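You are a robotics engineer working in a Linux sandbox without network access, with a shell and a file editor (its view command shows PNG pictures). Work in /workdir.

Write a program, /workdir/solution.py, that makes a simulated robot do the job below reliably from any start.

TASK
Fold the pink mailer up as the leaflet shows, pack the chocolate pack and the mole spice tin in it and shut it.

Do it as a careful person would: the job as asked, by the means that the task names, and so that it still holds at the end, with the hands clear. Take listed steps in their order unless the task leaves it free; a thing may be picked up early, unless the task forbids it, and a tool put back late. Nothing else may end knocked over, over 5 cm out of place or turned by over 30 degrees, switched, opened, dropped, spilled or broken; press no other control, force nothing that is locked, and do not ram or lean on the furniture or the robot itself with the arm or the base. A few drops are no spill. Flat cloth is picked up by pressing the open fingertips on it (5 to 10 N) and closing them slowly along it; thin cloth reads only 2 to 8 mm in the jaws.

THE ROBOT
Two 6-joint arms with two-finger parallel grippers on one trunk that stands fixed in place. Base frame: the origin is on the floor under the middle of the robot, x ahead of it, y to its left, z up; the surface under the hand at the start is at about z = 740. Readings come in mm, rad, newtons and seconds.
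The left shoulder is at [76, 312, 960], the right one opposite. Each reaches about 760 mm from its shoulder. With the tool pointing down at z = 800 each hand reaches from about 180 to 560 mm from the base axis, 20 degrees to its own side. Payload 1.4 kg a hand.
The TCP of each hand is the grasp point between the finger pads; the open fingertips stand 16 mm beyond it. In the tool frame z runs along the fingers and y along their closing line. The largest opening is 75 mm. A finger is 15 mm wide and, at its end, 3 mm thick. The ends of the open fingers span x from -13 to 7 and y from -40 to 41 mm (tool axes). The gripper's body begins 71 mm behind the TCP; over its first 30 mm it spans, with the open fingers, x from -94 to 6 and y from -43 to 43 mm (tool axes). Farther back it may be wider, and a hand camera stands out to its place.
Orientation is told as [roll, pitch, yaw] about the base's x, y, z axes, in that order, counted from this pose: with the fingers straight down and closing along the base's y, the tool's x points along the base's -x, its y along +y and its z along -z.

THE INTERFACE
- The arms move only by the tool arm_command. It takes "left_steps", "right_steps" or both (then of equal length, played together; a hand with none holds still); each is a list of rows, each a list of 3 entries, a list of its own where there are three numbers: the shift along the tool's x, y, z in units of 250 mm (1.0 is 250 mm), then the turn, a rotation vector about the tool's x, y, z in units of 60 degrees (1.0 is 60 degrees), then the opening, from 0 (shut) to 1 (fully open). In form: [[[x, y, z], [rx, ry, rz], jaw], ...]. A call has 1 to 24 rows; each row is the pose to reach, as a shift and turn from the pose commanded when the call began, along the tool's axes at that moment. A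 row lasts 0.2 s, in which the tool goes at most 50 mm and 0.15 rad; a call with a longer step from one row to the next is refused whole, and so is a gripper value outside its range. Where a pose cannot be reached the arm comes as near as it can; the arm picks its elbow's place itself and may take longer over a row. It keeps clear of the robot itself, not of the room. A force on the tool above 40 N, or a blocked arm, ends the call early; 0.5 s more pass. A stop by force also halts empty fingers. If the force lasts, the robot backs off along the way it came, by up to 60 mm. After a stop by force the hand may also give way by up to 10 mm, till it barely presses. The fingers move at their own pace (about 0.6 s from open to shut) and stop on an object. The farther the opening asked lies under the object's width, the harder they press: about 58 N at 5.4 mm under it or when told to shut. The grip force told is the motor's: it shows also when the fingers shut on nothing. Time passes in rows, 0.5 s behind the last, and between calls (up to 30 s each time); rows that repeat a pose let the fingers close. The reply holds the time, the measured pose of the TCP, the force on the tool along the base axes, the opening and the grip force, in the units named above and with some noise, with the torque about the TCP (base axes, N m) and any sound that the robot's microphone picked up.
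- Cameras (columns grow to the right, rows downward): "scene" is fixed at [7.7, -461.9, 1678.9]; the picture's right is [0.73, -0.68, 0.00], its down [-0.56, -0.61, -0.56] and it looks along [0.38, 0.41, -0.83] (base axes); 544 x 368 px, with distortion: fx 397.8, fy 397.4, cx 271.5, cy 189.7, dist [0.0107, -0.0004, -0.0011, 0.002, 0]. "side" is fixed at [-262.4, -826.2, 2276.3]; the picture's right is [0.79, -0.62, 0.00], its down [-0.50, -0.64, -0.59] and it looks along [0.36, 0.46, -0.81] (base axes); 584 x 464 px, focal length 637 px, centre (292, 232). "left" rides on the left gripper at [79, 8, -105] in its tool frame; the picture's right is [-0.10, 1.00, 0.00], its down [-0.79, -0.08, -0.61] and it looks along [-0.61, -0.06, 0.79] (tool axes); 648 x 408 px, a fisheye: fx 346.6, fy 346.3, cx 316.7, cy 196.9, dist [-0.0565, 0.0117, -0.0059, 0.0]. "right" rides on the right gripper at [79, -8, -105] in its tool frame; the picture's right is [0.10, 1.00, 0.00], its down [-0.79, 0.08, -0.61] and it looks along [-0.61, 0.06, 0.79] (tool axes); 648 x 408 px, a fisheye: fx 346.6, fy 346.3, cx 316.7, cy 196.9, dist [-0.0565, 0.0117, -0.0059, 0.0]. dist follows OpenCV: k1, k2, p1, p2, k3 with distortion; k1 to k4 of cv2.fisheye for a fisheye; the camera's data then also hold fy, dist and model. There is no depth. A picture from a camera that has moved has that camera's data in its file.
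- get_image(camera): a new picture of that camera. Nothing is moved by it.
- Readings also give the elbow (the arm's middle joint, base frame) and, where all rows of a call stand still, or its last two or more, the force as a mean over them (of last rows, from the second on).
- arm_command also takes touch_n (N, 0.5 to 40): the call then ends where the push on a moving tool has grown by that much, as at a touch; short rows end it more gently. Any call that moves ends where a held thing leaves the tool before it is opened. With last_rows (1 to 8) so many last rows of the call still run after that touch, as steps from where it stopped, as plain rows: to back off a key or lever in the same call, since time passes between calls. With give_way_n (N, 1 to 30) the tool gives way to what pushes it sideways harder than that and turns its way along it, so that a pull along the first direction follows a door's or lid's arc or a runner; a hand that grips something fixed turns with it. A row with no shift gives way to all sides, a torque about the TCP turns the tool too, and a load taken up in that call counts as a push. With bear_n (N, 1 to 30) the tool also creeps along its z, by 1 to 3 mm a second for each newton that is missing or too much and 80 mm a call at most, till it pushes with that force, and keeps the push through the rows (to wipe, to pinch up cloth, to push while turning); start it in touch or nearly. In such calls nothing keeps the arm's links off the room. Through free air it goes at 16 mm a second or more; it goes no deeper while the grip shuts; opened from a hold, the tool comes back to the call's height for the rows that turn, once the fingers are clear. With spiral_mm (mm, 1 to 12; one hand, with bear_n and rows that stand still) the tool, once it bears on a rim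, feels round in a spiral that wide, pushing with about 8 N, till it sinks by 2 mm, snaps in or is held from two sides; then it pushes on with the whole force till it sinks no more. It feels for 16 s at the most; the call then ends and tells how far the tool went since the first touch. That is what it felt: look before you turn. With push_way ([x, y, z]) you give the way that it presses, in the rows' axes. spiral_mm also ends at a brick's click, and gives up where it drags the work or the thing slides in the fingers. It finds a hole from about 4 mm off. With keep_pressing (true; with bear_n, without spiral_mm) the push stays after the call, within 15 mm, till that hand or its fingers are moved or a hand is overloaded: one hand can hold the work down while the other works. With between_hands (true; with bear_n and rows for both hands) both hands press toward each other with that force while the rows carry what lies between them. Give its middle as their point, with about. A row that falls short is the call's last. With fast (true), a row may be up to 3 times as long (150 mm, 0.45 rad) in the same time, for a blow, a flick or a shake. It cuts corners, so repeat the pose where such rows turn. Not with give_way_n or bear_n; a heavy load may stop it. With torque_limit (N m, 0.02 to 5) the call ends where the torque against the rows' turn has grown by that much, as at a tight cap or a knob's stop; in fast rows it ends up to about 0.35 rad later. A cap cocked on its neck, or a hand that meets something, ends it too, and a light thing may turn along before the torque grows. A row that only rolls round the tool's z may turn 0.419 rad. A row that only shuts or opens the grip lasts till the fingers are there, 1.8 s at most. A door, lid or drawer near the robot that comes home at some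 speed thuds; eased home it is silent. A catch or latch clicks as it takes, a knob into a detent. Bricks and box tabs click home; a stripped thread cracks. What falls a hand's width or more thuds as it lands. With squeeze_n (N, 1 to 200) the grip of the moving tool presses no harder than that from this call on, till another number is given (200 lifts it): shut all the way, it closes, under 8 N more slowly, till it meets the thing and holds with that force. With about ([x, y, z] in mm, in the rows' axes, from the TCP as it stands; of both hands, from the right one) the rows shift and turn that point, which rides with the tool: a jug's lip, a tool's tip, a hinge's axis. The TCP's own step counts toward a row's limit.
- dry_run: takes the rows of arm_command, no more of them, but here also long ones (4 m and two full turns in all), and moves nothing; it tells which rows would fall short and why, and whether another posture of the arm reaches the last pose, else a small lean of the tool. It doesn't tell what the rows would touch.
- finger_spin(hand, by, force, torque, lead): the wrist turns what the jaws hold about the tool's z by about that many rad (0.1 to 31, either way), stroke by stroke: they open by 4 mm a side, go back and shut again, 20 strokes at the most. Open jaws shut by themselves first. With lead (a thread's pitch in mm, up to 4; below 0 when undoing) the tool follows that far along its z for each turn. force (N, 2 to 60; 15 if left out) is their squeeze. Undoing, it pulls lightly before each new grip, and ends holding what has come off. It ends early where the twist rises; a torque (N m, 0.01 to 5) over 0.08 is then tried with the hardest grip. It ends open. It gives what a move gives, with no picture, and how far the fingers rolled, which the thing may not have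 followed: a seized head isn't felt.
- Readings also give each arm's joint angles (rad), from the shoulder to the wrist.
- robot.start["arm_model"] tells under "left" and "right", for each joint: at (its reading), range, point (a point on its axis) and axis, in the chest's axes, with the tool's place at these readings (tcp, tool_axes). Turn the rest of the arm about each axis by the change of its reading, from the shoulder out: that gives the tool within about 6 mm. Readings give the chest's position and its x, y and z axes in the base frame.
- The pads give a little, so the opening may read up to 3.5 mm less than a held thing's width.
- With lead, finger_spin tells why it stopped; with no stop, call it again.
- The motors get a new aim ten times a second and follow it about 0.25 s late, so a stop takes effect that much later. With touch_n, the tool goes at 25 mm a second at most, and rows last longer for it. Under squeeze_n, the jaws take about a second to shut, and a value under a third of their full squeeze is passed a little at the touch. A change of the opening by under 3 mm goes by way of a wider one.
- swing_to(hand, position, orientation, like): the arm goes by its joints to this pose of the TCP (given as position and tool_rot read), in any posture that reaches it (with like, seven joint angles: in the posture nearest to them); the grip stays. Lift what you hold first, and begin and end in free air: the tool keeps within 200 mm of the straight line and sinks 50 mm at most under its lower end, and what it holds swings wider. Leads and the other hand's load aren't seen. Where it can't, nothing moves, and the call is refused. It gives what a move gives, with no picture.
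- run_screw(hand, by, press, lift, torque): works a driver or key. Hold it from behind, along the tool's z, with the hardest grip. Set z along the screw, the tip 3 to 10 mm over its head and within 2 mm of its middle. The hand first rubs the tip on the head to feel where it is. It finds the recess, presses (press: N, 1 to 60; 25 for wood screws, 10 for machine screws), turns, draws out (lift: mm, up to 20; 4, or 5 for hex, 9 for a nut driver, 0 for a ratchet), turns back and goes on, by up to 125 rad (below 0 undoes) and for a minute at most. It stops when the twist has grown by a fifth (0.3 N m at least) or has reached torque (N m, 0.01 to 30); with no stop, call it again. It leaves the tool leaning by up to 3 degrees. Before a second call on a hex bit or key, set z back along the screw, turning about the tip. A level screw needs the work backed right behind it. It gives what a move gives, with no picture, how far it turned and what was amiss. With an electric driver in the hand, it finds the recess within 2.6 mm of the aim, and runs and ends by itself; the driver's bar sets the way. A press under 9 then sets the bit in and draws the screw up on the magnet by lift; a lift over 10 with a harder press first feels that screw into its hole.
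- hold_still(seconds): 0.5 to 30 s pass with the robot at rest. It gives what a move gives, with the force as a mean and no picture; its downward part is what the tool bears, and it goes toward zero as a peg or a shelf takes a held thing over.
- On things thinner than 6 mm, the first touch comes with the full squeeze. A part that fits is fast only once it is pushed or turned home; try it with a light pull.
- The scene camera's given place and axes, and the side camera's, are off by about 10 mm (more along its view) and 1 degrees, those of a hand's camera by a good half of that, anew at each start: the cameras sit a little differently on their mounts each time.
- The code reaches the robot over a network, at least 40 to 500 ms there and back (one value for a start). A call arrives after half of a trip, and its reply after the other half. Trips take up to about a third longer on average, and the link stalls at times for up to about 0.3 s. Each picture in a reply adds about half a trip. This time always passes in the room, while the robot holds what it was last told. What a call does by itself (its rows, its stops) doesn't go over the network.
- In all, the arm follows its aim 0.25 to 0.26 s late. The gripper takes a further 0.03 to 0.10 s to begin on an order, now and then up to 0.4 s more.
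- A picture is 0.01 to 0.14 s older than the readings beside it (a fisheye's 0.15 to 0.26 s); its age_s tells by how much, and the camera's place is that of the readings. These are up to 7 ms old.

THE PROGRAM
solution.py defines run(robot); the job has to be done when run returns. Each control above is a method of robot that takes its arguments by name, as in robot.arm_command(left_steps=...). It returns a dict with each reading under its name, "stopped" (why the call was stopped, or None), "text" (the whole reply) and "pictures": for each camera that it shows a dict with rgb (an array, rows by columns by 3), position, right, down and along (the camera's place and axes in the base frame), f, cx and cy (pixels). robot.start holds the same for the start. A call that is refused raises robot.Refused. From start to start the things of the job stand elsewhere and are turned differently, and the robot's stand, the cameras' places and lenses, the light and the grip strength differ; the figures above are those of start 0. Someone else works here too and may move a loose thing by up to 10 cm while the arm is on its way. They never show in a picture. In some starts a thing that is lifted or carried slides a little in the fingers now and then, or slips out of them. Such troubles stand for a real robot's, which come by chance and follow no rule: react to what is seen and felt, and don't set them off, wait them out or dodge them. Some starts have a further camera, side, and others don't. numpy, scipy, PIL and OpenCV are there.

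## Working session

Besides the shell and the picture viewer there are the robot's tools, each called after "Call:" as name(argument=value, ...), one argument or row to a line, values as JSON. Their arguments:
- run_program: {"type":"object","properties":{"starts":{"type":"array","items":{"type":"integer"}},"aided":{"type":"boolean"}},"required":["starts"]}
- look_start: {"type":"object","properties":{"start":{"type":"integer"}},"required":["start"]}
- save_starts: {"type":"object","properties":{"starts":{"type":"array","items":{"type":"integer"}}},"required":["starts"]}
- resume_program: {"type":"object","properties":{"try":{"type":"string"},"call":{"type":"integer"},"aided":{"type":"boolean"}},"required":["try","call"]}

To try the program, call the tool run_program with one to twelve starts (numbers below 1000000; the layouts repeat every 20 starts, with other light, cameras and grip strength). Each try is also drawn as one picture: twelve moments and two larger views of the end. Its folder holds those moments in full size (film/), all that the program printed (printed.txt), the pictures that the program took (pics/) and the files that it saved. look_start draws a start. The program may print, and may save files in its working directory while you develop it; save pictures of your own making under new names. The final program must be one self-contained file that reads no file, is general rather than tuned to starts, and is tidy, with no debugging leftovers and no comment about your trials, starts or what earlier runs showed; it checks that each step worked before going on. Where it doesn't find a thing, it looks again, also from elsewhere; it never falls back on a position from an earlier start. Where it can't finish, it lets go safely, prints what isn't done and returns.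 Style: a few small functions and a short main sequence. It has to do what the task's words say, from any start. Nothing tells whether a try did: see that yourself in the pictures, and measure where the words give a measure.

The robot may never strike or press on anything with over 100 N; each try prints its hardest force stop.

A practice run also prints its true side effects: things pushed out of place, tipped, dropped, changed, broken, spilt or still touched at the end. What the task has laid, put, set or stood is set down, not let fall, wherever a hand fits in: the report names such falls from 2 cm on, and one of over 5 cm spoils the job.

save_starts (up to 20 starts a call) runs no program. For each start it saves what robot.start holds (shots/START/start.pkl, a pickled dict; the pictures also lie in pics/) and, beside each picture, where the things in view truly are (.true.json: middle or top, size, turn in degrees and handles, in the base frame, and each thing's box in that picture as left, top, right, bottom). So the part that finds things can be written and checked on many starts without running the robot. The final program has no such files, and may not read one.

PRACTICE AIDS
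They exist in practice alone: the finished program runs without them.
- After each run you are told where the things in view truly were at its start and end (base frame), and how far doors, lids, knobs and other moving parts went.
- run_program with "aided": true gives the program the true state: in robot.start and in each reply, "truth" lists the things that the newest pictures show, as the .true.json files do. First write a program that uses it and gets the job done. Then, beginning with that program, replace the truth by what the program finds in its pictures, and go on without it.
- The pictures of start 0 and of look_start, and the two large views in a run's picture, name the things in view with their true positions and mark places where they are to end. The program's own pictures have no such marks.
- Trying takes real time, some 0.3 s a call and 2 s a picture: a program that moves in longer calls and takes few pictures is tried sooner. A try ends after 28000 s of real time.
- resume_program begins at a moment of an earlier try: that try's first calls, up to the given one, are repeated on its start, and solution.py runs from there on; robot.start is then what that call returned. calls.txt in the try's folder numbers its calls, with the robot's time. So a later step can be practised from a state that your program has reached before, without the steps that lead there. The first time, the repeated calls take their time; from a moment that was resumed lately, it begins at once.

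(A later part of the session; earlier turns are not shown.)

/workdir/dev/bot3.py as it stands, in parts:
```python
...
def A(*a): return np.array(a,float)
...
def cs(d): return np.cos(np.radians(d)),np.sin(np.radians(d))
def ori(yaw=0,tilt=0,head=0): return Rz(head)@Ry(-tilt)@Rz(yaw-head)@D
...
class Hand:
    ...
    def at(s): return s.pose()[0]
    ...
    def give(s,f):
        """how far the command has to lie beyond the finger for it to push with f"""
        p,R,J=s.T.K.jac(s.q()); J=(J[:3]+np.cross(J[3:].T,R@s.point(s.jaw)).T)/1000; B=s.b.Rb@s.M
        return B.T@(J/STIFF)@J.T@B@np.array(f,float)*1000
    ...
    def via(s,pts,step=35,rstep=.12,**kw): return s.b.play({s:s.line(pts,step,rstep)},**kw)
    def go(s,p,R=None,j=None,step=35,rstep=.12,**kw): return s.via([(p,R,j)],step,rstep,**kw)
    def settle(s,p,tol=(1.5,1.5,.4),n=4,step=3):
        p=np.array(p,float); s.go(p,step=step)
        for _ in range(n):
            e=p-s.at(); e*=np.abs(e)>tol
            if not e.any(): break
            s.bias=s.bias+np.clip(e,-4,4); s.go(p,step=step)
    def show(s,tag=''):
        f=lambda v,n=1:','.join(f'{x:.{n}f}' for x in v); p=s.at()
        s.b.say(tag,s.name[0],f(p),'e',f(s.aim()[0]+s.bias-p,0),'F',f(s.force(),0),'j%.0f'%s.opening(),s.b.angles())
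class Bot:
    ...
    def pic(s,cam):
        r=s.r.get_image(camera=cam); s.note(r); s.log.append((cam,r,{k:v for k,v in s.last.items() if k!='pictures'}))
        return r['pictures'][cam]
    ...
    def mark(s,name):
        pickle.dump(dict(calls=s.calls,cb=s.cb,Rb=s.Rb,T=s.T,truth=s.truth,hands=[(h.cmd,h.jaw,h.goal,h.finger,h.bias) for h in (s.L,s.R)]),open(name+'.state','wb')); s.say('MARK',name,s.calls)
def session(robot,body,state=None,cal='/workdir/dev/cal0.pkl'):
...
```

View /workdir/pics/a.png

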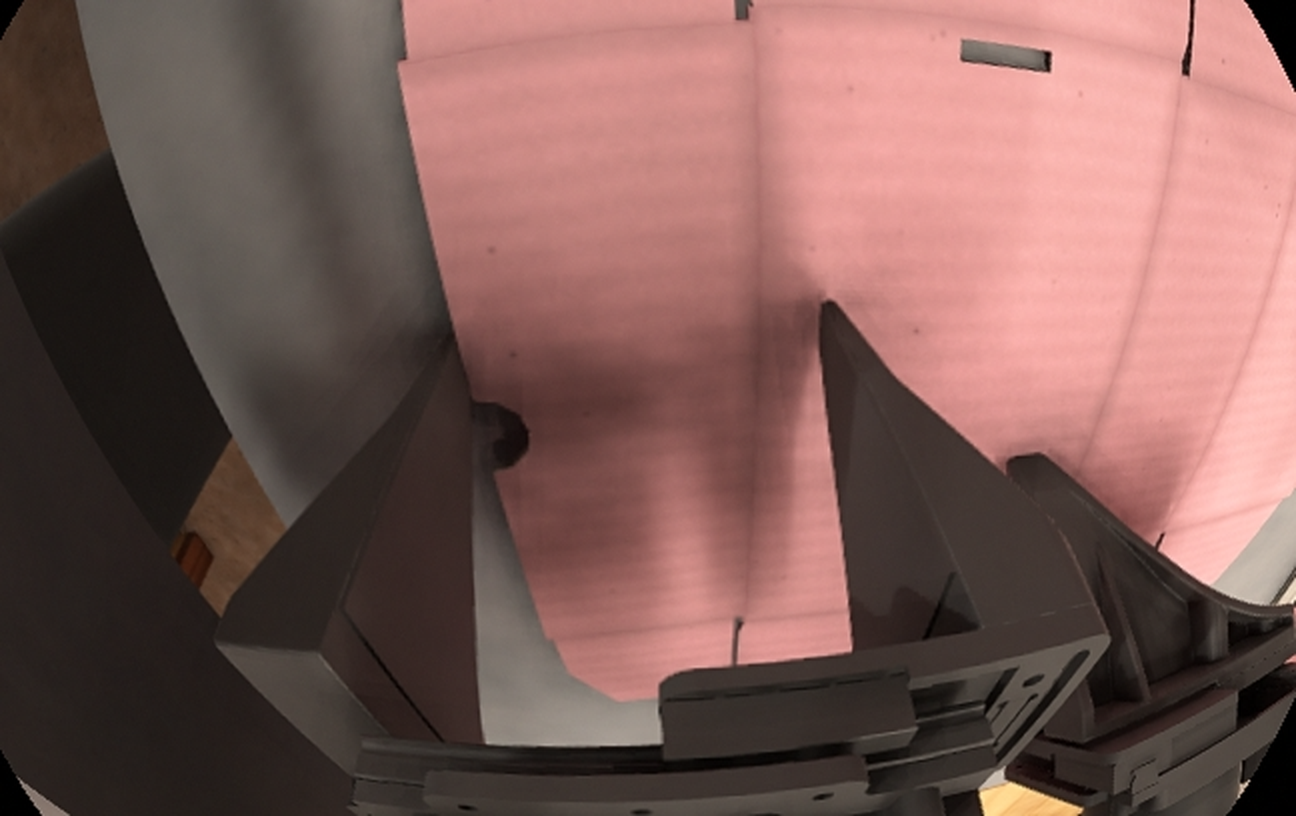

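```bash
cd /workdir; ls; ls dev; cat dev/bot3.py
```

```text
dev
mont.py
pics
runs
shots
solution.py
start0
__pycache__
bot.py
bot2.py
bot3.py
cal.py
cal0.pkl
fit005.pkl
fold.py
geo.py
kin.py
t.py
vis.py
from cal import *
import pickle,os,traceback
H=('left','right'); SIDE={'left':1,'right':-1}; OTHER={'left':'right','right':'left'}
TIP=np.array([3.,0,17])
def A(*a): return np.array(a,float)
def Rz(d): return rotm([0,0,1],np.radians(d))
def Ry(d): return rotm([0,1,0],np.radians(d))
def Rx(d): return rotm([1,0,0],np.radians(d))
def cs(d): return np.cos(np.radians(d)),np.sin(np.radians(d))
def ori(yaw=0,tilt=0,head=0): return Rz(head)@Ry(-tilt)@Rz(yaw-head)@D
STIFF=A(200,300,400,30,20,10)
M=np.diag([1.,-1,1])
class Hand:
    """one hand, steered in the box frame; for the right hand the frame is mirrored, so both use the same numbers"""
    def __init__(s,b,name):
        s.b=b; s.name=name; s.T=b.T[name]; s.M=M if name=='right' else np.eye(3); s.finger=0; s.bias=np.zeros(3)
        s.cmd=s.read(); s.jaw=min(75,b.last[name+'_opening']); s.goal=s.T.true(s.q())
    def read(s): return np.array(s.b.last[s.name+'_position']),Rof(s.b.last[s.name+'_tool_rot'])
    def q(s): return s.T.K.ik(*s.read(),np.array(s.b.last[s.name+'_joint angles'])[IDX])[0]
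    def point(s,jaw): return s.M@(TIP+[0,s.finger*jaw/2,0])
    def local(s,p,R,jaw): return s.M@s.b.Rb.T@(p+R@s.point(jaw)-s.b.cb),s.M@s.b.Rb.T@R@s.M
    def world(s,p,R,jaw):
        Rw=s.b.Rb@s.M@R@s.M; return s.b.cb+s.b.Rb@s.M@p-Rw@s.point(jaw),Rw
    def opening(s): return s.b.last[s.name+'_opening']
    def pose(s): return s.local(*s.T.true(s.q()),min(75,max(0,s.opening())))
    def at(s): return s.pose()[0]
    def aim(s):
        p,R=s.local(*s.goal,s.jaw); return p-s.bias,R,s.jaw
    def force(s): return s.M@s.b.Rb.T@np.array(s.b.last[s.name+'_wrist_force'])
    def give(s,f):
        """how far the command has to lie beyond the finger for it to push with f"""
        p,R,J=s.T.K.jac(s.q()); J=(J[:3]+np.cross(J[3:].T,R@s.point(s.jaw)).T)/1000; B=s.b.Rb@s.M
        return B.T@(J/STIFF)@J.T@B@np.array(f,float)*1000
    def line(s,pts,step=35,rstep=.12):
        out=[];a=s.aim()
        for t in pts:
            t=t if isinstance(t,tuple) and (t[0] is None or np.ndim(t[0])) else (t,)
            t=[a[i] if i>=len(t) or t[i] is None else t[i] for i in range(3)]; t[0]=np.array(t[0],float)
            rv=Rot.from_matrix(a[1].T@t[1]).as_rotvec(); ang=np.linalg.norm(rv)
            n=int(max(np.linalg.norm(t[0]-a[0])/step,ang/rstep,(np.linalg.norm(t[0]-a[0])+60*ang+abs(s.finger*(t[2]-a[2]))/2)/45))+1
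            out+=[(a[0]+(t[0]-a[0])*k/n,a[1]@Rot.from_rotvec(rv*k/n).as_matrix(),a[2]+(t[2]-a[2])*k/n) for k in range(1,n+1)]; a=t
        return out
    def via(s,pts,step=35,rstep=.12,**kw): return s.b.play({s:s.line(pts,step,rstep)},**kw)
    def go(s,p,R=None,j=None,step=35,rstep=.12,**kw): return s.via([(p,R,j)],step,rstep,**kw)
    def settle(s,p,tol=(1.5,1.5,.4),n=4,step=3):
        p=np.array(p,float); s.go(p,step=step)
        for _ in range(n):
            e=p-s.at(); e*=np.abs(e)>tol
            if not e.any(): break
            s.bias=s.bias+np.clip(e,-4,4); s.go(p,step=step)
    def show(s,tag=''):
        f=lambda v,n=1:','.join(f'{x:.{n}f}' for x in v); p=s.at()
        s.b.say(tag,s.name[0],f(p),'e',f(s.aim()[0]+s.bias-p,0),'F',f(s.force(),0),'j%.0f'%s.opening(),s.b.angles())
class Bot:
    def __init__(s,robot,T):
        s.r=robot; s.last=robot.start; s.log=[]; s.T=T; s.truth={}; s.calls=0; s.shown={}
        s.Rb=np.eye(3); s.cb=np.zeros(3); s.note(s.last); s.calls=0
        s.L,s.R=Hand(s,'left'),Hand(s,'right'); s.out=open('out.txt','w')
    def say(s,*a): print(*a,file=s.out,flush=True)
    def note(s,r):
        s.calls+=1
        if 'left_position' in r: s.last=r
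        s.seen={t['name'].replace('pink mailer ',''):t for t in r.get('truth',[])}; s.truth.update(s.seen)
    def frame(s,x,y,yaw): s.cb=A(x,y,740); s.Rb=Rz(yaw)
    def true_frame(s):
        m=s.truth['pink mailer']; s.frame(*m['centre'][:2],m['yaw']+90); s.say('frame',m['centre'],m['yaw']+90)
    def play(s,paths,**kw):
        n=max(len(v) for v in paths.values()); W={}
        for h,v in paths.items():
            q=h.q(); W[h]=[]
            for p,R,j in v+[v[-1]]*(n-len(v)):
                pw,Rw=h.world(p+h.bias,R,j); pr,Rr,q,ok=h.T.read(pw,Rw,q)
                if not ok or h.T.K.margin(q).min()<0: raise RuntimeError(f'unreachable {h.name} {p} {rpy_of(R)} {q}')
                W[h].append((pr,Rr,j,pw,Rw))
        for i in range(0,n,24):
            a={h.name+'_steps':[[list(h.cmd[1].T@(p-h.cmd[0])/250),list(Rot.from_matrix(h.cmd[1].T@R).as_rotvec()/(np.pi/3)),float(np.clip(j/75,0,1))] for p,R,j,_,_ in v[i:i+24]] for h,v in W.items()}
            r=s.r.arm_command(**a,**kw); s.note(r)
            for h,v in W.items():
                w=v[i:i+24][-1]; h.cmd=w[:2]; h.jaw=w[2]; h.goal=w[3:]
            extra=[l for l in r['text'].split('\n') if not l.startswith(('t:','left_','right_','chest','left joints','right joints','stops so far'))]
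            if extra: s.say('  EXTRA',extra)
            if 'out of reach' in r['text']: raise RuntimeError('out of reach')
            if r['stopped']:
                for h in paths: h.cmd=h.read(); h.goal=h.T.true(h.q())
                raise RuntimeError('stopped')
        return True
    def both(s,l,r,step=35,rstep=.12,**kw): return s.play({s.L:s.L.line(l,step,rstep),s.R:s.R.line(r,step,rstep)},**kw)
    def pic(s,cam):
        r=s.r.get_image(camera=cam); s.note(r); s.log.append((cam,r,{k:v for k,v in s.last.items() if k!='pictures'}))
        return r['pictures'][cam]
    def angles(s):
        short=lambda n:''.join(w[0] for w in n.split()).upper() if ' ' in n else n
        m=s.seen.get('pink mailer'); now={short(n):f"{t['now']:.0f}".replace('-0','0') for n,t in sorted(s.seen.items()) if 'now' in t}
        if m: now['box']="%.0f,%.0f,%.0f"%tuple(s.Rb.T@(A(*m['centre'])-s.cb)+.01)+f"/{m['yaw']+90:.0f}/t{m['tilt']}"
        o=' '.join(f'{k}={v}' for k,v in now.items() if s.shown.get(k,'0')!=v); s.shown.update(now); return o
    def mark(s,name):
        pickle.dump(dict(calls=s.calls,cb=s.cb,Rb=s.Rb,T=s.T,truth=s.truth,hands=[(h.cmd,h.jaw,h.goal,h.finger,h.bias) for h in (s.L,s.R)]),open(name+'.state','wb')); s.say('MARK',name,s.calls)
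def session(robot,body,state=None,cal='/workdir/dev/cal0.pkl'):
    b=Bot(robot,pickle.load(open(cal,'rb'))); b.frame(318.3,10,-1.8)
    if state:
        st=pickle.load(open('/workdir/runs/'+state+'.state','rb')); b.calls=st['calls']; b.cb=st['cb']; b.Rb=st['Rb']; b.truth={**st['truth'],**b.truth}
        for h,v in zip((b.L,b.R),st['hands']): h.cmd,h.jaw,h.goal,h.finger,h.bias=v
    try: body(b)
    except Exception as e:
        b.say(repr(e),[f'{f.name}:{f.lineno}' for f in traceback.extract_tb(e.__traceback__)][1:])
    pickle.dump(b.log,open('log.pkl','wb'))
```

```bash
cd /workdir; cat dev/fold.py; cat solution.py; cat dev/geo.py dev/kin.py dev/vis.py dev/cal.py
```

```text
from bot3 import *
def press(h,u,v,R,force=18,top=40):
    """closed fingertips hold the card down"""
    h.finger=0; h.via([(A(u,v,top),R,0),A(u,v,12)]); h.go(A(u,v,4),step=3)
    p=h.at(); p[2]=4
    h.go(p+h.give([0,0,-force]),step=2)
def lift(h,z=60):
    p=h.at(); h.bias=np.zeros(3); h.via([p+[0,0,4]],step=3); h.go(A(p[0],p[1],z))
def trailing(h,R,d): h.finger=-np.sign(R[:,1]@d)
def scoop(h,hinge,r,d,R,top,pre=(5,7),back=7):
    """hinge: point on the crease, r: panel's length, d: way from the edge to the crease"""
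    trailing(h,R,d); edge=hinge*[1,1,0]-r*d
    h.via([(edge-back*d+[0,0,25],R,75),edge-back*d+[0,0,8]]); h.settle(edge-back*d+[0,0,3],tol=(1,1,.5)); h.settle(edge-back*d+[0,0,1.2],tol=(3,3,.3)); h.show('down')
    g=h.give(d); h.b.say('give',g)
    h.via([edge+[0,0,1.2],edge+pre[0]*g+[0,0,1.2]],step=2); h.show('poke')
    arc=lambda a:hinge-r*cs(a)[0]*d+[0,0,r*cs(a)[1]-.3]
    a0=0
    for a in [x for x in (10,25,45) if x<top]+[top]:
        h.via([arc(x)+g*np.interp(x,[15,60],pre) for x in np.linspace(a0,a,6)[1:]],step=1.5 if a0==0 else 4); h.show(a); a0=a
    return arc
import sys; sys.path.insert(0,'/workdir/dev')
from fold import *
def body(b):
    L,R=b.L,b.R
    d=A(1,0,0); h=L
    for lean,pre,zp,st in ((3,5,-1,2),(3,8,-1,2)):
        Rs=ori(-90,lean,0); trailing(h,Rs,d); back=4
        t=b.truth['front wall']; piv=b.Rb.T@(A(*t['pivot'])-b.cb); m=b.truth['pink mailer']
        edge=A(piv[0]-62.2-25*np.sin(np.radians(m['yaw']+92)),25,0)
        h.via([(edge-back*d+[0,0,15],Rs,75),edge-back*d+[0,0,6]]); h.settle(edge-back*d+[0,0,1.3],tol=(2,3,.3))
        g=h.give(d)
        h.via([edge+[0,0,1.3],edge+2*g+[0,0,1],edge+2*g+[0,0,zp],edge+pre*g+[0,0,zp]],step=2)
        for z in (5,8,10,11.5,13,14.5,16,18,20,23):
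            h.go(edge+pre*g+[z*z/124,0,z],step=st); a=b.seen["front wall"]["now"]
            h.show(f"{z} {a} rel {h.at()[2]-1.5-62.2*cs(a)[1]:.1f} tilt {b.seen['pink mailer']['tilt']}")
            if z==8 and pre==5: b.pic('left')
            if h.at()[2]-a*1.08>5: break
        h.go(edge-2*back*d+[0,0,20])
def run(robot): session(robot,body,'021_start0/held')
import numpy as np, cv2, json
from scipy.spatial.transform import Rotation as Rot
from PIL import Image
np.set_printoptions(precision=2,suppress=True,linewidth=160)
D=np.diag([-1.,1,-1])
def Rof(rpy): return Rot.from_euler('xyz',rpy).as_matrix()@D
def Rdeg(r,p,y): return Rof(np.radians([r,p,y]))
def rpy_of(R): return np.degrees(Rot.from_matrix(R@D).as_euler('xyz'))
def loadpic(path):
    path=path.replace('.png','')
    d=json.load(open(path+'.json')); d['rgb']=np.array(Image.open(path+'.png').convert('RGB'))
    return d
def camR(p):
    R=np.array([p['right'],p['down'],p['along']],float).T
    u,_,vt=np.linalg.svd(R); return u@vt
def proj_c(p,X):
    X=np.asarray(X,float); x,y,z=X[...,0],X[...,1],X[...,2]
    fy=p.get('fy',p['f']); k=p.get('dist')
    if p.get('model')=='fisheye':
        r=np.hypot(x,y)+1e-12; t=np.arctan2(r,z); t2=t*t
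        s=t*(1+t2*(k[0]+t2*(k[1]+t2*(k[2]+t2*k[3]))))/r
        a,b=x*s,y*s
    else:
        a,b=x/z,y/z
        if k is not None:
            r2=a*a+b*b; s=1+r2*(k[0]+r2*(k[1]+r2*k[4]))
            a,b=a*s+2*k[2]*a*b+k[3]*(r2+2*a*a), b*s+k[2]*(r2+2*b*b)+2*k[3]*a*b
    return np.stack([p['f']*a+p['cx'],fy*b+p['cy']],-1)
def proj(p,X): return proj_c(p,(np.asarray(X,float)-np.array(p['position']))@camR(p))
def ray_c(p,uv):
    uv=np.asarray(uv,float); fy=p.get('fy',p['f']); k=p.get('dist')
    a=(uv[...,0]-p['cx'])/p['f']; b=(uv[...,1]-p['cy'])/fy
    if p.get('model')=='fisheye':
        d=np.hypot(a,b)+1e-12; t=d.copy()
        for _ in range(12):
            t2=t*t; t=d/(1+t2*(k[0]+t2*(k[1]+t2*(k[2]+t2*k[3]))))
        s=np.sin(t)/d
        return np.stack([a*s,b*s,np.cos(t)],-1)
    x,y=a,b
    if k is not None:
        for _ in range(6):
            r2=x*x+y*y; s=1+r2*(k[0]+r2*(k[1]+r2*k[4]))
            x,y=(a-2*k[2]*x*y-k[3]*(r2+2*x*x))/s,(b-k[2]*(r2+2*y*y)-2*k[3]*x*y)/s
    v=np.stack([x,y,np.ones_like(x)],-1); return v/np.linalg.norm(v,axis=-1,keepdims=True)
from geo import *
IDX=[0,1,3,4,5,6]
def rotm(a,t):
    x,y,z=a; c,s=np.cos(t),np.sin(t); C=1-c
    return np.array([[c+x*x*C,x*y*C-z*s,x*z*C+y*s],[y*x*C+z*s,c+y*y*C,y*z*C-x*s],[z*x*C-y*s,z*y*C+x*s,c+z*z*C]])
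def ortho(R):
    u,_,vt=np.linalg.svd(R); return u@vt
class Kin:
    def __init__(s,start,h):
        m=start['arm_model'][h]; c=np.array(start['chest position'])
        s.q0=np.array(m['at'])[IDX]; s.rng=np.array(m['range'])[IDX]
        s.pt=np.array(m['point'])[IDX]+c; a=np.array(m['axis'])[IDX]; s.ax=a/np.linalg.norm(a,axis=1,keepdims=True)
        s.p0=np.array(m['tcp'])+c; s.R0=ortho(np.array(m['tool_axes']).T)
    def fk(s,q,full=False):
        R=np.eye(3); t=np.zeros(3); P=[];A=[];F=[]
        for i in range(6):
            P.append(R@s.pt[i]+t); A.append(R@s.ax[i])
            Ri=rotm(s.ax[i],q[i]-s.q0[i]); t=t+R@(s.pt[i]-Ri@s.pt[i]); R=R@Ri; F.append((R,t))
        p=R@s.p0+t
        return (p,R@s.R0,np.array(P),np.array(A),F) if full else (p,R@s.R0)
    def jac(s,q):
        p,R,P,A,_=s.fk(q,True)
        return p,R,np.vstack([np.cross(A,p-P).T,A.T])
    def ik(s,p,R,q=None,it=40):
        q=(s.q0 if q is None else q).copy()
        for _ in range(it):
            pp,RR,J=s.jac(q)
            e=np.r_[(p-pp)/200,Rot.from_matrix(R@RR.T).as_rotvec()]
            if np.abs(e).max()<1e-4: break
            J[:3]/=200
            d=np.linalg.solve(J.T@J+1e-4*np.eye(6),J.T@e)
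            q+=d*min(1,.4/np.abs(d).max())
        return q,np.abs(e).max()<1e-3
    def margin(s,q): return np.minimum(q-s.rng[:,0],s.rng[:,1]-q)
from kin import *
from scipy.ndimage import map_coordinates
from scipy.optimize import least_squares
# straight outline pieces, left half (v>0); pink lies to the right-hand side when walking from a to b with u up, v left
SEG=[((-113.5,14),(-113.5,84)),((-111,88),(-109,110)),((-108,113),(-98,128)),((-94,130),(-60,130)),
 ((-51.5,134),(-51.5,149)),((-48,161),(-45,217)),((-43,219.5),(-14,219.5)),((14,219.5),(43,219.5)),((45,217),(48,161)),((51.5,149),(51.5,134)),
 ((60,130),(94,130)),((98,128),(108,113)),((128,104),(154,128)),((160,130),(185,130)),((189,127),(204,84)),((218,73),(248,73)),((270,52),(270,0))]
def outline_pts(seg=SEG,step=6):
    P=[];T=[];I=[]
    for k,(a,b) in enumerate(seg):
        a=np.array(a,float);b=np.array(b,float); L=np.linalg.norm(b-a); n=max(2,int(L/step)+1)
        for s in (1,-1):
            for t in np.linspace(0,1,n):
                P.append((a+(b-a)*t)*[1,s]); d=(b-a)/L; T.append(np.array([-d[1],d[0]])*[1,s]); I.append(k)
    return np.array(P),np.array(T),np.array(I)   # point, outward normal
def pinkness(rgb):
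    f=rgb.astype(np.float32); return f[...,0]-f[...,1]
def edge_search(img,uv,n,rad,mask=None):
    s=np.arange(-rad-3,rad+3.01,.5); X=uv[:,None]+n[:,None]*s[None,:,None]
    v=map_coordinates(img,[X[...,1],X[...,0]],order=1,cval=np.nan)
    g=v[:,:-4]-v[:,4:]; sc=s[2:-2]; g=g[:,2:-2]; sc=sc[2:-2]
    bad=np.isnan(g).any(1); g=np.nan_to_num(g)
    if mask is not None: bad|=(map_coordinates(mask,[X[...,1],X[...,0]],order=0,cval=1)>0).any(1)
    k=np.clip(g.argmax(1),1,len(sc)-2); i=np.arange(len(k))
    a,b,c=g[i,k-1],g[i,k],g[i,k+1]
    off=sc[k]+.5*np.clip(.5*(a-c)/np.minimum(a-2*b+c,-1e-6),-1,1)
    return off,np.where(bad,0,b)
def darkmask(rgb):
    m=(cv2.GaussianBlur(rgb.max(2),(0,0),1)<85).astype(np.uint8)
    return cv2.dilate(cv2.morphologyEx(m,cv2.MORPH_OPEN,np.ones((7,7))),np.ones((5,5)))
def fitcam(p,R,c,P,N,rads=(25,12,6,3,3),z=0):
    # R,c: camera axes / position in blank frame
    img=cv2.GaussianBlur(pinkness(p['rgb']),(0,0),.7); mask=darkmask(p['rgb'])
    X=np.c_[P,np.full(len(P),z)]; XN=np.c_[P+N,X[:,2]]; XT=np.c_[P+N[:,::-1]*[1,-1],X[:,2]]
    for rad in rads:
        uv=proj_c(p,(X-c)@R); t=proj_c(p,(XT-c)@R)-uv; n=t[:,::-1]*[1,-1]; n/=np.linalg.norm(n,axis=1,keepdims=True)
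        n*=np.sign(((proj_c(p,(XN-c)@R)-uv)*n).sum(1))[:,None]
        off,st=edge_search(img,uv,n,rad,mask); ok=st>18
        tgt=uv+n*off[:,None]
        def res(x):
            R2=Rot.from_rotvec(x[:3]/200).as_matrix()@R
            return np.r_[((proj_c(p,(X[ok]-c-x[3:])@R2)-tgt[ok])*n[ok]).sum(1),x*.01]
        r=least_squares(res,np.zeros(6),loss='cauchy',f_scale=max(.5,rad/6))
        R=Rot.from_rotvec(r.x[:3]/200).as_matrix()@R; c=c+r.x[3:]
    # residual in mm on the plane
    d=ray_c(p,tgt)@R.T; Q=c+d*((z-c[2])/d[:,2])[:,None]
    return R,c,ok,((Q[:,:2]-P)*N).sum(1),np.median(np.abs(r.fun[:-6]))
from vis import *
from bot import seedq
SEG=[((-113.8,14),(-113.8,82)),((-111.6,89),(-110.3,103)),((-106.9,112.6),(-97.8,128.3)),((-94,131.9),(-60,131.9)),
 ((-52.8,135),(-52.8,149)),((-48.4,162),(-45.6,216)),((-43,218.5),(-14,218.5)),((14,218.5),(43,218.5)),((45.8,216),(48.6,162)),((53,149),(53,135)),
 ((60,132.1),(94,132.1)),((98.7,128.6),(107.7,112.9)),((129.3,107),(141,118)),((143,119.8),(155,128.4)),((161,130.9),(186,130.9)),((189.9,127.5),(205.2,84.4)),((219,72.5),(248,72.5)),((271.3,48),(271.3,3))]
OP,ON,_=outline_pts(SEG)
ZS=np.r_[np.arange(12,-11,-2.),np.arange(-18,-49,-3.)]
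TH=np.where(ZS>-13,2.27+(12-ZS)*.166,8.68+(-18-ZS)*.404); SL=np.where(ZS>-13,.165,.384)
def finger_pts(op):
    P=[];N=[]
    for s in (1,-1):
        for z,t,sl in zip(ZS,TH,SL):
            P.append([7,s*(op/2+t),z]); N.append([0,s*np.cos(sl),np.sin(sl)])
        for k in range(4): P.append([7,s*(op/2+.8),15]); N.append([0,0,1])
    return np.array(P),np.array(N)
def fit_mount(shots,R0,c0):
    R,c=R0,c0
    for rad in (22,12,5,4):
        obs=[]
        for p,op in shots:
            img=-cv2.GaussianBlur(p['rgb'][...,0].astype(np.float32),(0,0),.6)
            P,N=finger_pts(op); T=np.cross(N,[1,0,0])
            uv=proj_c(p,(P-c)@R); t=proj_c(p,(P+T-c)@R)-uv; n=t[:,::-1]*[1,-1]; n/=np.linalg.norm(n,axis=1,keepdims=True)
            n*=np.sign(((proj_c(p,(P+N-c)@R)-uv)*n).sum(1))[:,None]
            off,st=edge_search(img,uv,n,rad); obs.append((P,uv+n*off[:,None],n,st>20))
        def un(x): return Rot.from_rotvec(np.radians(x[:3])).as_matrix()@R0,c0+x[3:]
        def res(x):
            R2,c2=un(x)
            return np.concatenate([(((proj_c(p,(P-c2)@R2)-tg)*n).sum(1))[ok] for P,tg,n,ok in obs])
        s=max(.5,rad/8)
        def rob(x):
            e=res(x); return np.r_[np.sign(e)*s*np.sqrt(np.log1p((e/s)**2)),x*[1,3,1,.05,.05,.05]]
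        r=least_squares(rob,np.zeros(6) if rad==22 else r.x); R,c=un(r.x)
    return R,c,np.median(np.abs(res(r.x)))
SAG=np.radians([0,.05,0,.75,.6,0])
class True_:
    """maps read poses to true ones"""
    def __init__(s,K,mount): s.K=K; s.nom=mount; s.mount=mount; s.x=np.zeros(18); s.data=[]
    def sag(s,q):
        p,R,Pp,A,F=s.K.fk(q,True)
        ms=np.array([1.5,1,.45,.4,.7]); C=np.array([(Pp[1]+Pp[2])/2,(Pp[2]+Pp[3])/2,Pp[4],Pp[5],p-R[:,2]*110-R[:,0]*44])
        t=np.zeros(6)
        for j in range(1,6):
            m=(ms[j-1:,None]*(C[j-1:]-Pp[j])).sum(0); t[j]=9.81e-3*(-m[1]*A[j][0]+m[0]*A[j][1])
        return SAG*t
    def true(s,q,x=None,sag=None):
        x=s.x if x is None else x
        p,R=s.K.fk(q+np.radians(x[:6])+(s.sag(q) if sag is None else sag))
        B=Rot.from_rotvec(np.radians(x[6:9])).as_matrix(); o=np.array([320,0,743.])
        return B@(p+R@x[15:18]-o)+o+x[9:12],B@R@Rot.from_rotvec(np.radians(x[12:15])).as_matrix()
    def read(s,p,R,q):
        x=s.x; B=Rot.from_rotvec(np.radians(x[6:9])).as_matrix(); o=np.array([320,0,743.])
        R=B.T@R@Rot.from_rotvec(np.radians(x[12:15])).as_matrix().T; p=B.T@(p-o-x[9:12])+o-R@x[15:18]
        q,ok=s.K.ik(p,R,q+np.radians(x[:6])); q=q-np.radians(x[:6]); q=q-s.sag(q)
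        return (*s.K.fk(q),q,ok)
    def q_of(s,pic,q):
        R=camR(pic)@s.nom[0].T; return s.K.ik(np.array(pic['position'])-R@s.nom[1],R,q)[0]
    def cam(s,q):
        p,R=s.true(q); return R@s.mount[0],p+R@s.mount[1]
    def add(s,q,Rc,c,w=1):
        s.data.append((q,s.sag(q),Rc,c,w))
    def fit(s):
        def res(x):
            o=[]
            for q,sg,Rc,c,w in s.data:
                p,R=s.true(q,x,sg); Rt=Rc@s.mount[0].T
                o+=[w*(p-(c-Rt@s.mount[1])),w*2*np.degrees(Rot.from_matrix(R@Rt.T).as_rotvec())]
            return np.r_[np.concatenate(o),x*np.repeat([.3,.25,.35,.06,.5,.2],3)]
        r=least_squares(res,s.x); s.x=r.x
        return r.fun[:-18].reshape(-1,6)
def nominal_mount(S,h):
    p=S['pictures'][h]; pt,Rt=np.array(S[h+'_position']),Rof(S[h+'_tool_rot'])
    return Rt.T@camR(p),Rt.T@(p['position']-pt)
```

View /workdir/start0/pics/000_scene.png

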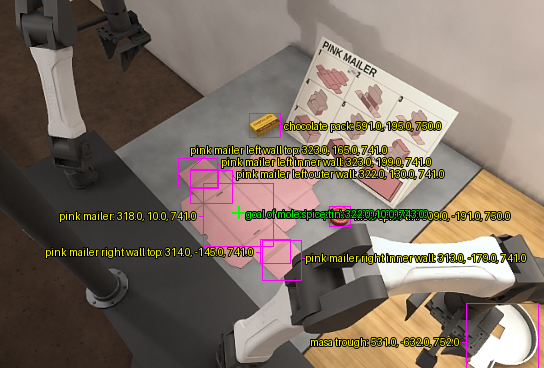

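```bash
cd /workdir; cat runs/012_start0/solution.py | head -50; cat runs/021_start0/solution.py; cat runs/017_start0/solution.py; ls runs/021_start0
```

```text
import sys; sys.path.insert(0,'/workdir/dev')
from bot2 import *
def run(robot):
    b=Bot(robot,pickle.load(open('/workdir/dev/cal0.pkl','rb'))); b.frame(318.3,10,-1.8)
    h='left'
    b.via(h,[((80,50,60),ori(0,30,-90),0),((80,50,10),)]); b.go(h,(80,50,-3),step=3)
    h='right'
    for lean in (8,18,30,42,55,65):
      for pre,st in ((4,1.5),(7,1.5),(7,4),(10,1.5)):
        R=ori(0,lean,90); o=R@A(0,37.5,0); z0=2.3*np.sin(np.radians(lean))
        dv=(b.Rb.T@(A(*b.truth['right back ear']['pivot'])-b.cb))[1]+85; e=-132+dv
        P=lambda v,z:A(75,e+v,z0+z)+o
        if (pre,st)==(4,1.5): b.go(h,P(-15,20),R,1)
        b.play({h:b.line(h,[(P(-6,5),R,1),(P(-5,-.5),),(P(-3,-.5),),(P(0,-.5),),(P(pre/2,-.5),),(P(pre,-.5),)])})
        p1=b.pose(h)[0]-P(0,0); f1=b.force(h)
        b.go(h,P(pre+.5,11),step=st); p2=b.pose(h)[0]-P(0,0)
        b.say(lean,pre,st,'dv %.0f'%dv,p1[1:].round(1),f1[1:].round(),p2[1:].round(1),b.force(h)[1:].round(),b.seen['right back ear']['now'])
        b.go(h,P(-10,12))
import sys; sys.path.insert(0,'/workdir/dev')
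from fold import *
def body(b):
    L,R=b.L,b.R
    press(R,25,25,ori(0,25,-90),26); R.show('hold')
    d=A(1,0,0); h=L
    L.go(A(-60,90,80),ori(-90,5,0),75); b.mark('held')
    for lean,pre,zp,st in ((3,3,-1,4),(3,5,-1,4),(3,7,-1,4),(3,5,-1,1),(3,7,-2.5,2),(3,10,-2.5,2),(12,5,-1,4),(12,8,-2,2),(20,6,-1,2),(20,10,-2,2)):
        Rs=ori(-90,lean,0); trailing(h,Rs,d); back=4
        t=b.seen['front wall']; n=np.cross(t['axis'],[0,0,1]); piv=b.Rb.T@(A(*t['pivot'])-b.cb); m=b.seen['pink mailer']
        edge=A(piv[0]-62.2-45*np.sin(np.radians(m['yaw']+92)),45,0)
        h.via([(edge-back*d+[0,0,15],Rs,75),edge-back*d+[0,0,6]]); h.settle(edge-back*d+[0,0,1.3],tol=(2,3,.3))
        g=h.give(d)
        h.via([edge+[0,0,1.3],edge+2*g+[0,0,1],edge+2*g+[0,0,zp],edge+pre*g+[0,0,zp]],step=2)
        o=f'{lean} {pre} {zp} {st}: {(h.at()-edge).round(1)[::2]} F{h.force().round()[::2]} {b.seen["front wall"]["now"]}'
        for z in (5,10,18):
            h.go(edge+pre*g+[z*z/124,0,z],step=st); o+=f' | {(h.at()-edge).round(1)[::2]} {b.seen["front wall"]["now"]}'
            if h.at()[2]-b.seen["front wall"]["now"]*1.08>4: break
        b.say(o,b.angles())
        h.go(edge-2*back*d+[0,0,20])
def run(robot): session(robot,body,'017_start0/flat')
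import sys; sys.path.insert(0,'/workdir/dev')
from fold import *
def body(b):
    L,R=b.L,b.R
    b.both([(A(0,120,40),ori(0,30,-90),0),A(0,120,8)],[(A(0,120,40),ori(0,30,-90),0),A(0,120,8)])
    b.both([A(0,120,0)],[A(0,120,0)],step=2)
    b.both([A(31+4,108,0)],[A(31-4,132,0)],step=4); L.show(); R.show()
    b.both([L.at()+[0,0,5],L.at()+[0,0,60]],[R.at()+[0,0,5],R.at()+[0,0,60]],step=10); b.true_frame(); b.mark('flat')
    press(R,15,45,ori(0,35,-90),7); R.show('hold')
    d=A(1,0,0); Rs=ori(-90,5,0); hinge=A(-51.5,60,1.5)
    L.go(A(-60,90,80),Rs,75)
    arc=scoop(L,hinge,62.2,d,Rs,50)
    L.via([arc(35)-d*8,arc(22)-d*16,arc(20)-d*22],step=5); L.show('off'); b.mark('front1')
    b.pic('scene')
def run(robot): session(robot,body)
calls.txt
film
film.png
held.state
log.pkl
out.txt
printed.txt
solution.py
```

```bash
cd /workdir
cat > dev/fold.py <<'E'
from bot3 import *
U,V,Z=np.eye(3)
def press(h,u,v,R,force=18,top=40):
    """closed fingertips hold the card down"""
    h.finger=0; h.via([(A(u,v,top),R,0),A(u,v,12)]); h.go(A(u,v,4),step=3)
    p=h.at(); p[2]=4
    h.go(p+h.give([0,0,-force]),step=2)
def lift(h,z=60):
    p=h.at(); h.bias=np.zeros(3); h.via([p+[0,0,4]],step=3); h.go(A(p[0],p[1],z))
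def trailing(h,R,d): h.finger=-np.sign(R[:,1]@d)
def scoop(h,hinge,r,R,top,pre=5,back=7):
    """lifts the free edge that lies r beyond the crease at hinge, from the side"""
    trailing(h,R,-V); edge=hinge*[1,1,0]+r*V
    h.via([(edge+back*V+25*Z,R,75),edge+back*V+8*Z]); h.settle(edge+back*V+3.5*Z,tol=(2,1.5,.6)); h.show('down')
    h.via([edge+back*V+1.5*Z,edge+1.5*Z,edge-pre*V+1.5*Z],step=2.5); h.show('poke')
    arc=lambda a:hinge+(r*cs(a)[0]-pre)*V+r*cs(a)[1]*Z
    a0=0
    for a in [x for x in (15,) if x<top]+[top]:
        h.via([arc(x) for x in np.linspace(a0,a,5)[1:]],step=2 if a0==0 else 4); h.show(a); a0=a
E
cat > solution.py <<'E'
import sys; sys.path.insert(0,'/workdir/dev')
from fold import *
def body(b):
    L,R=b.L,b.R
    press(R,0,5,ori(0,30,-90),24); R.show('hold')
    Rs=ori(0,60,-90)
    L.go(A(80,150,70),Rs,75)
    scoop(L,A(82,85,1.5),47,Rs,42)
    L.via([A(85,135,30),A(85,146,20)],step=6); L.show('off'); b.mark('ear')
    Rs=ori(0,68,-90)
    L.via([(A(92,142,8),Rs,75)],step=6); L.settle(A(92,138,3.5),tol=(2,2,.5)); L.show('low')
    for v in (120,105,95):
        L.go(A(92,v,3.2),step=5); L.show(v)
    b.pic('left')
    for z in (7,11,15):
        L.go(A(92,93,z),step=2); L.show(z)
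    L.go(A(90,75,13),step=4); L.show('in'); b.pic('left')
    for a in (30,45,60):
        c,s=cs(a); L.go(A(51.5+42*c+3*s,72,1.5+42*s-3*c),step=5); L.show(a)
    b.pic('left'); b.pic('scene')
def run(robot): session(robot,body,'017_start0/flat')
E
```

```text
(no output)
```

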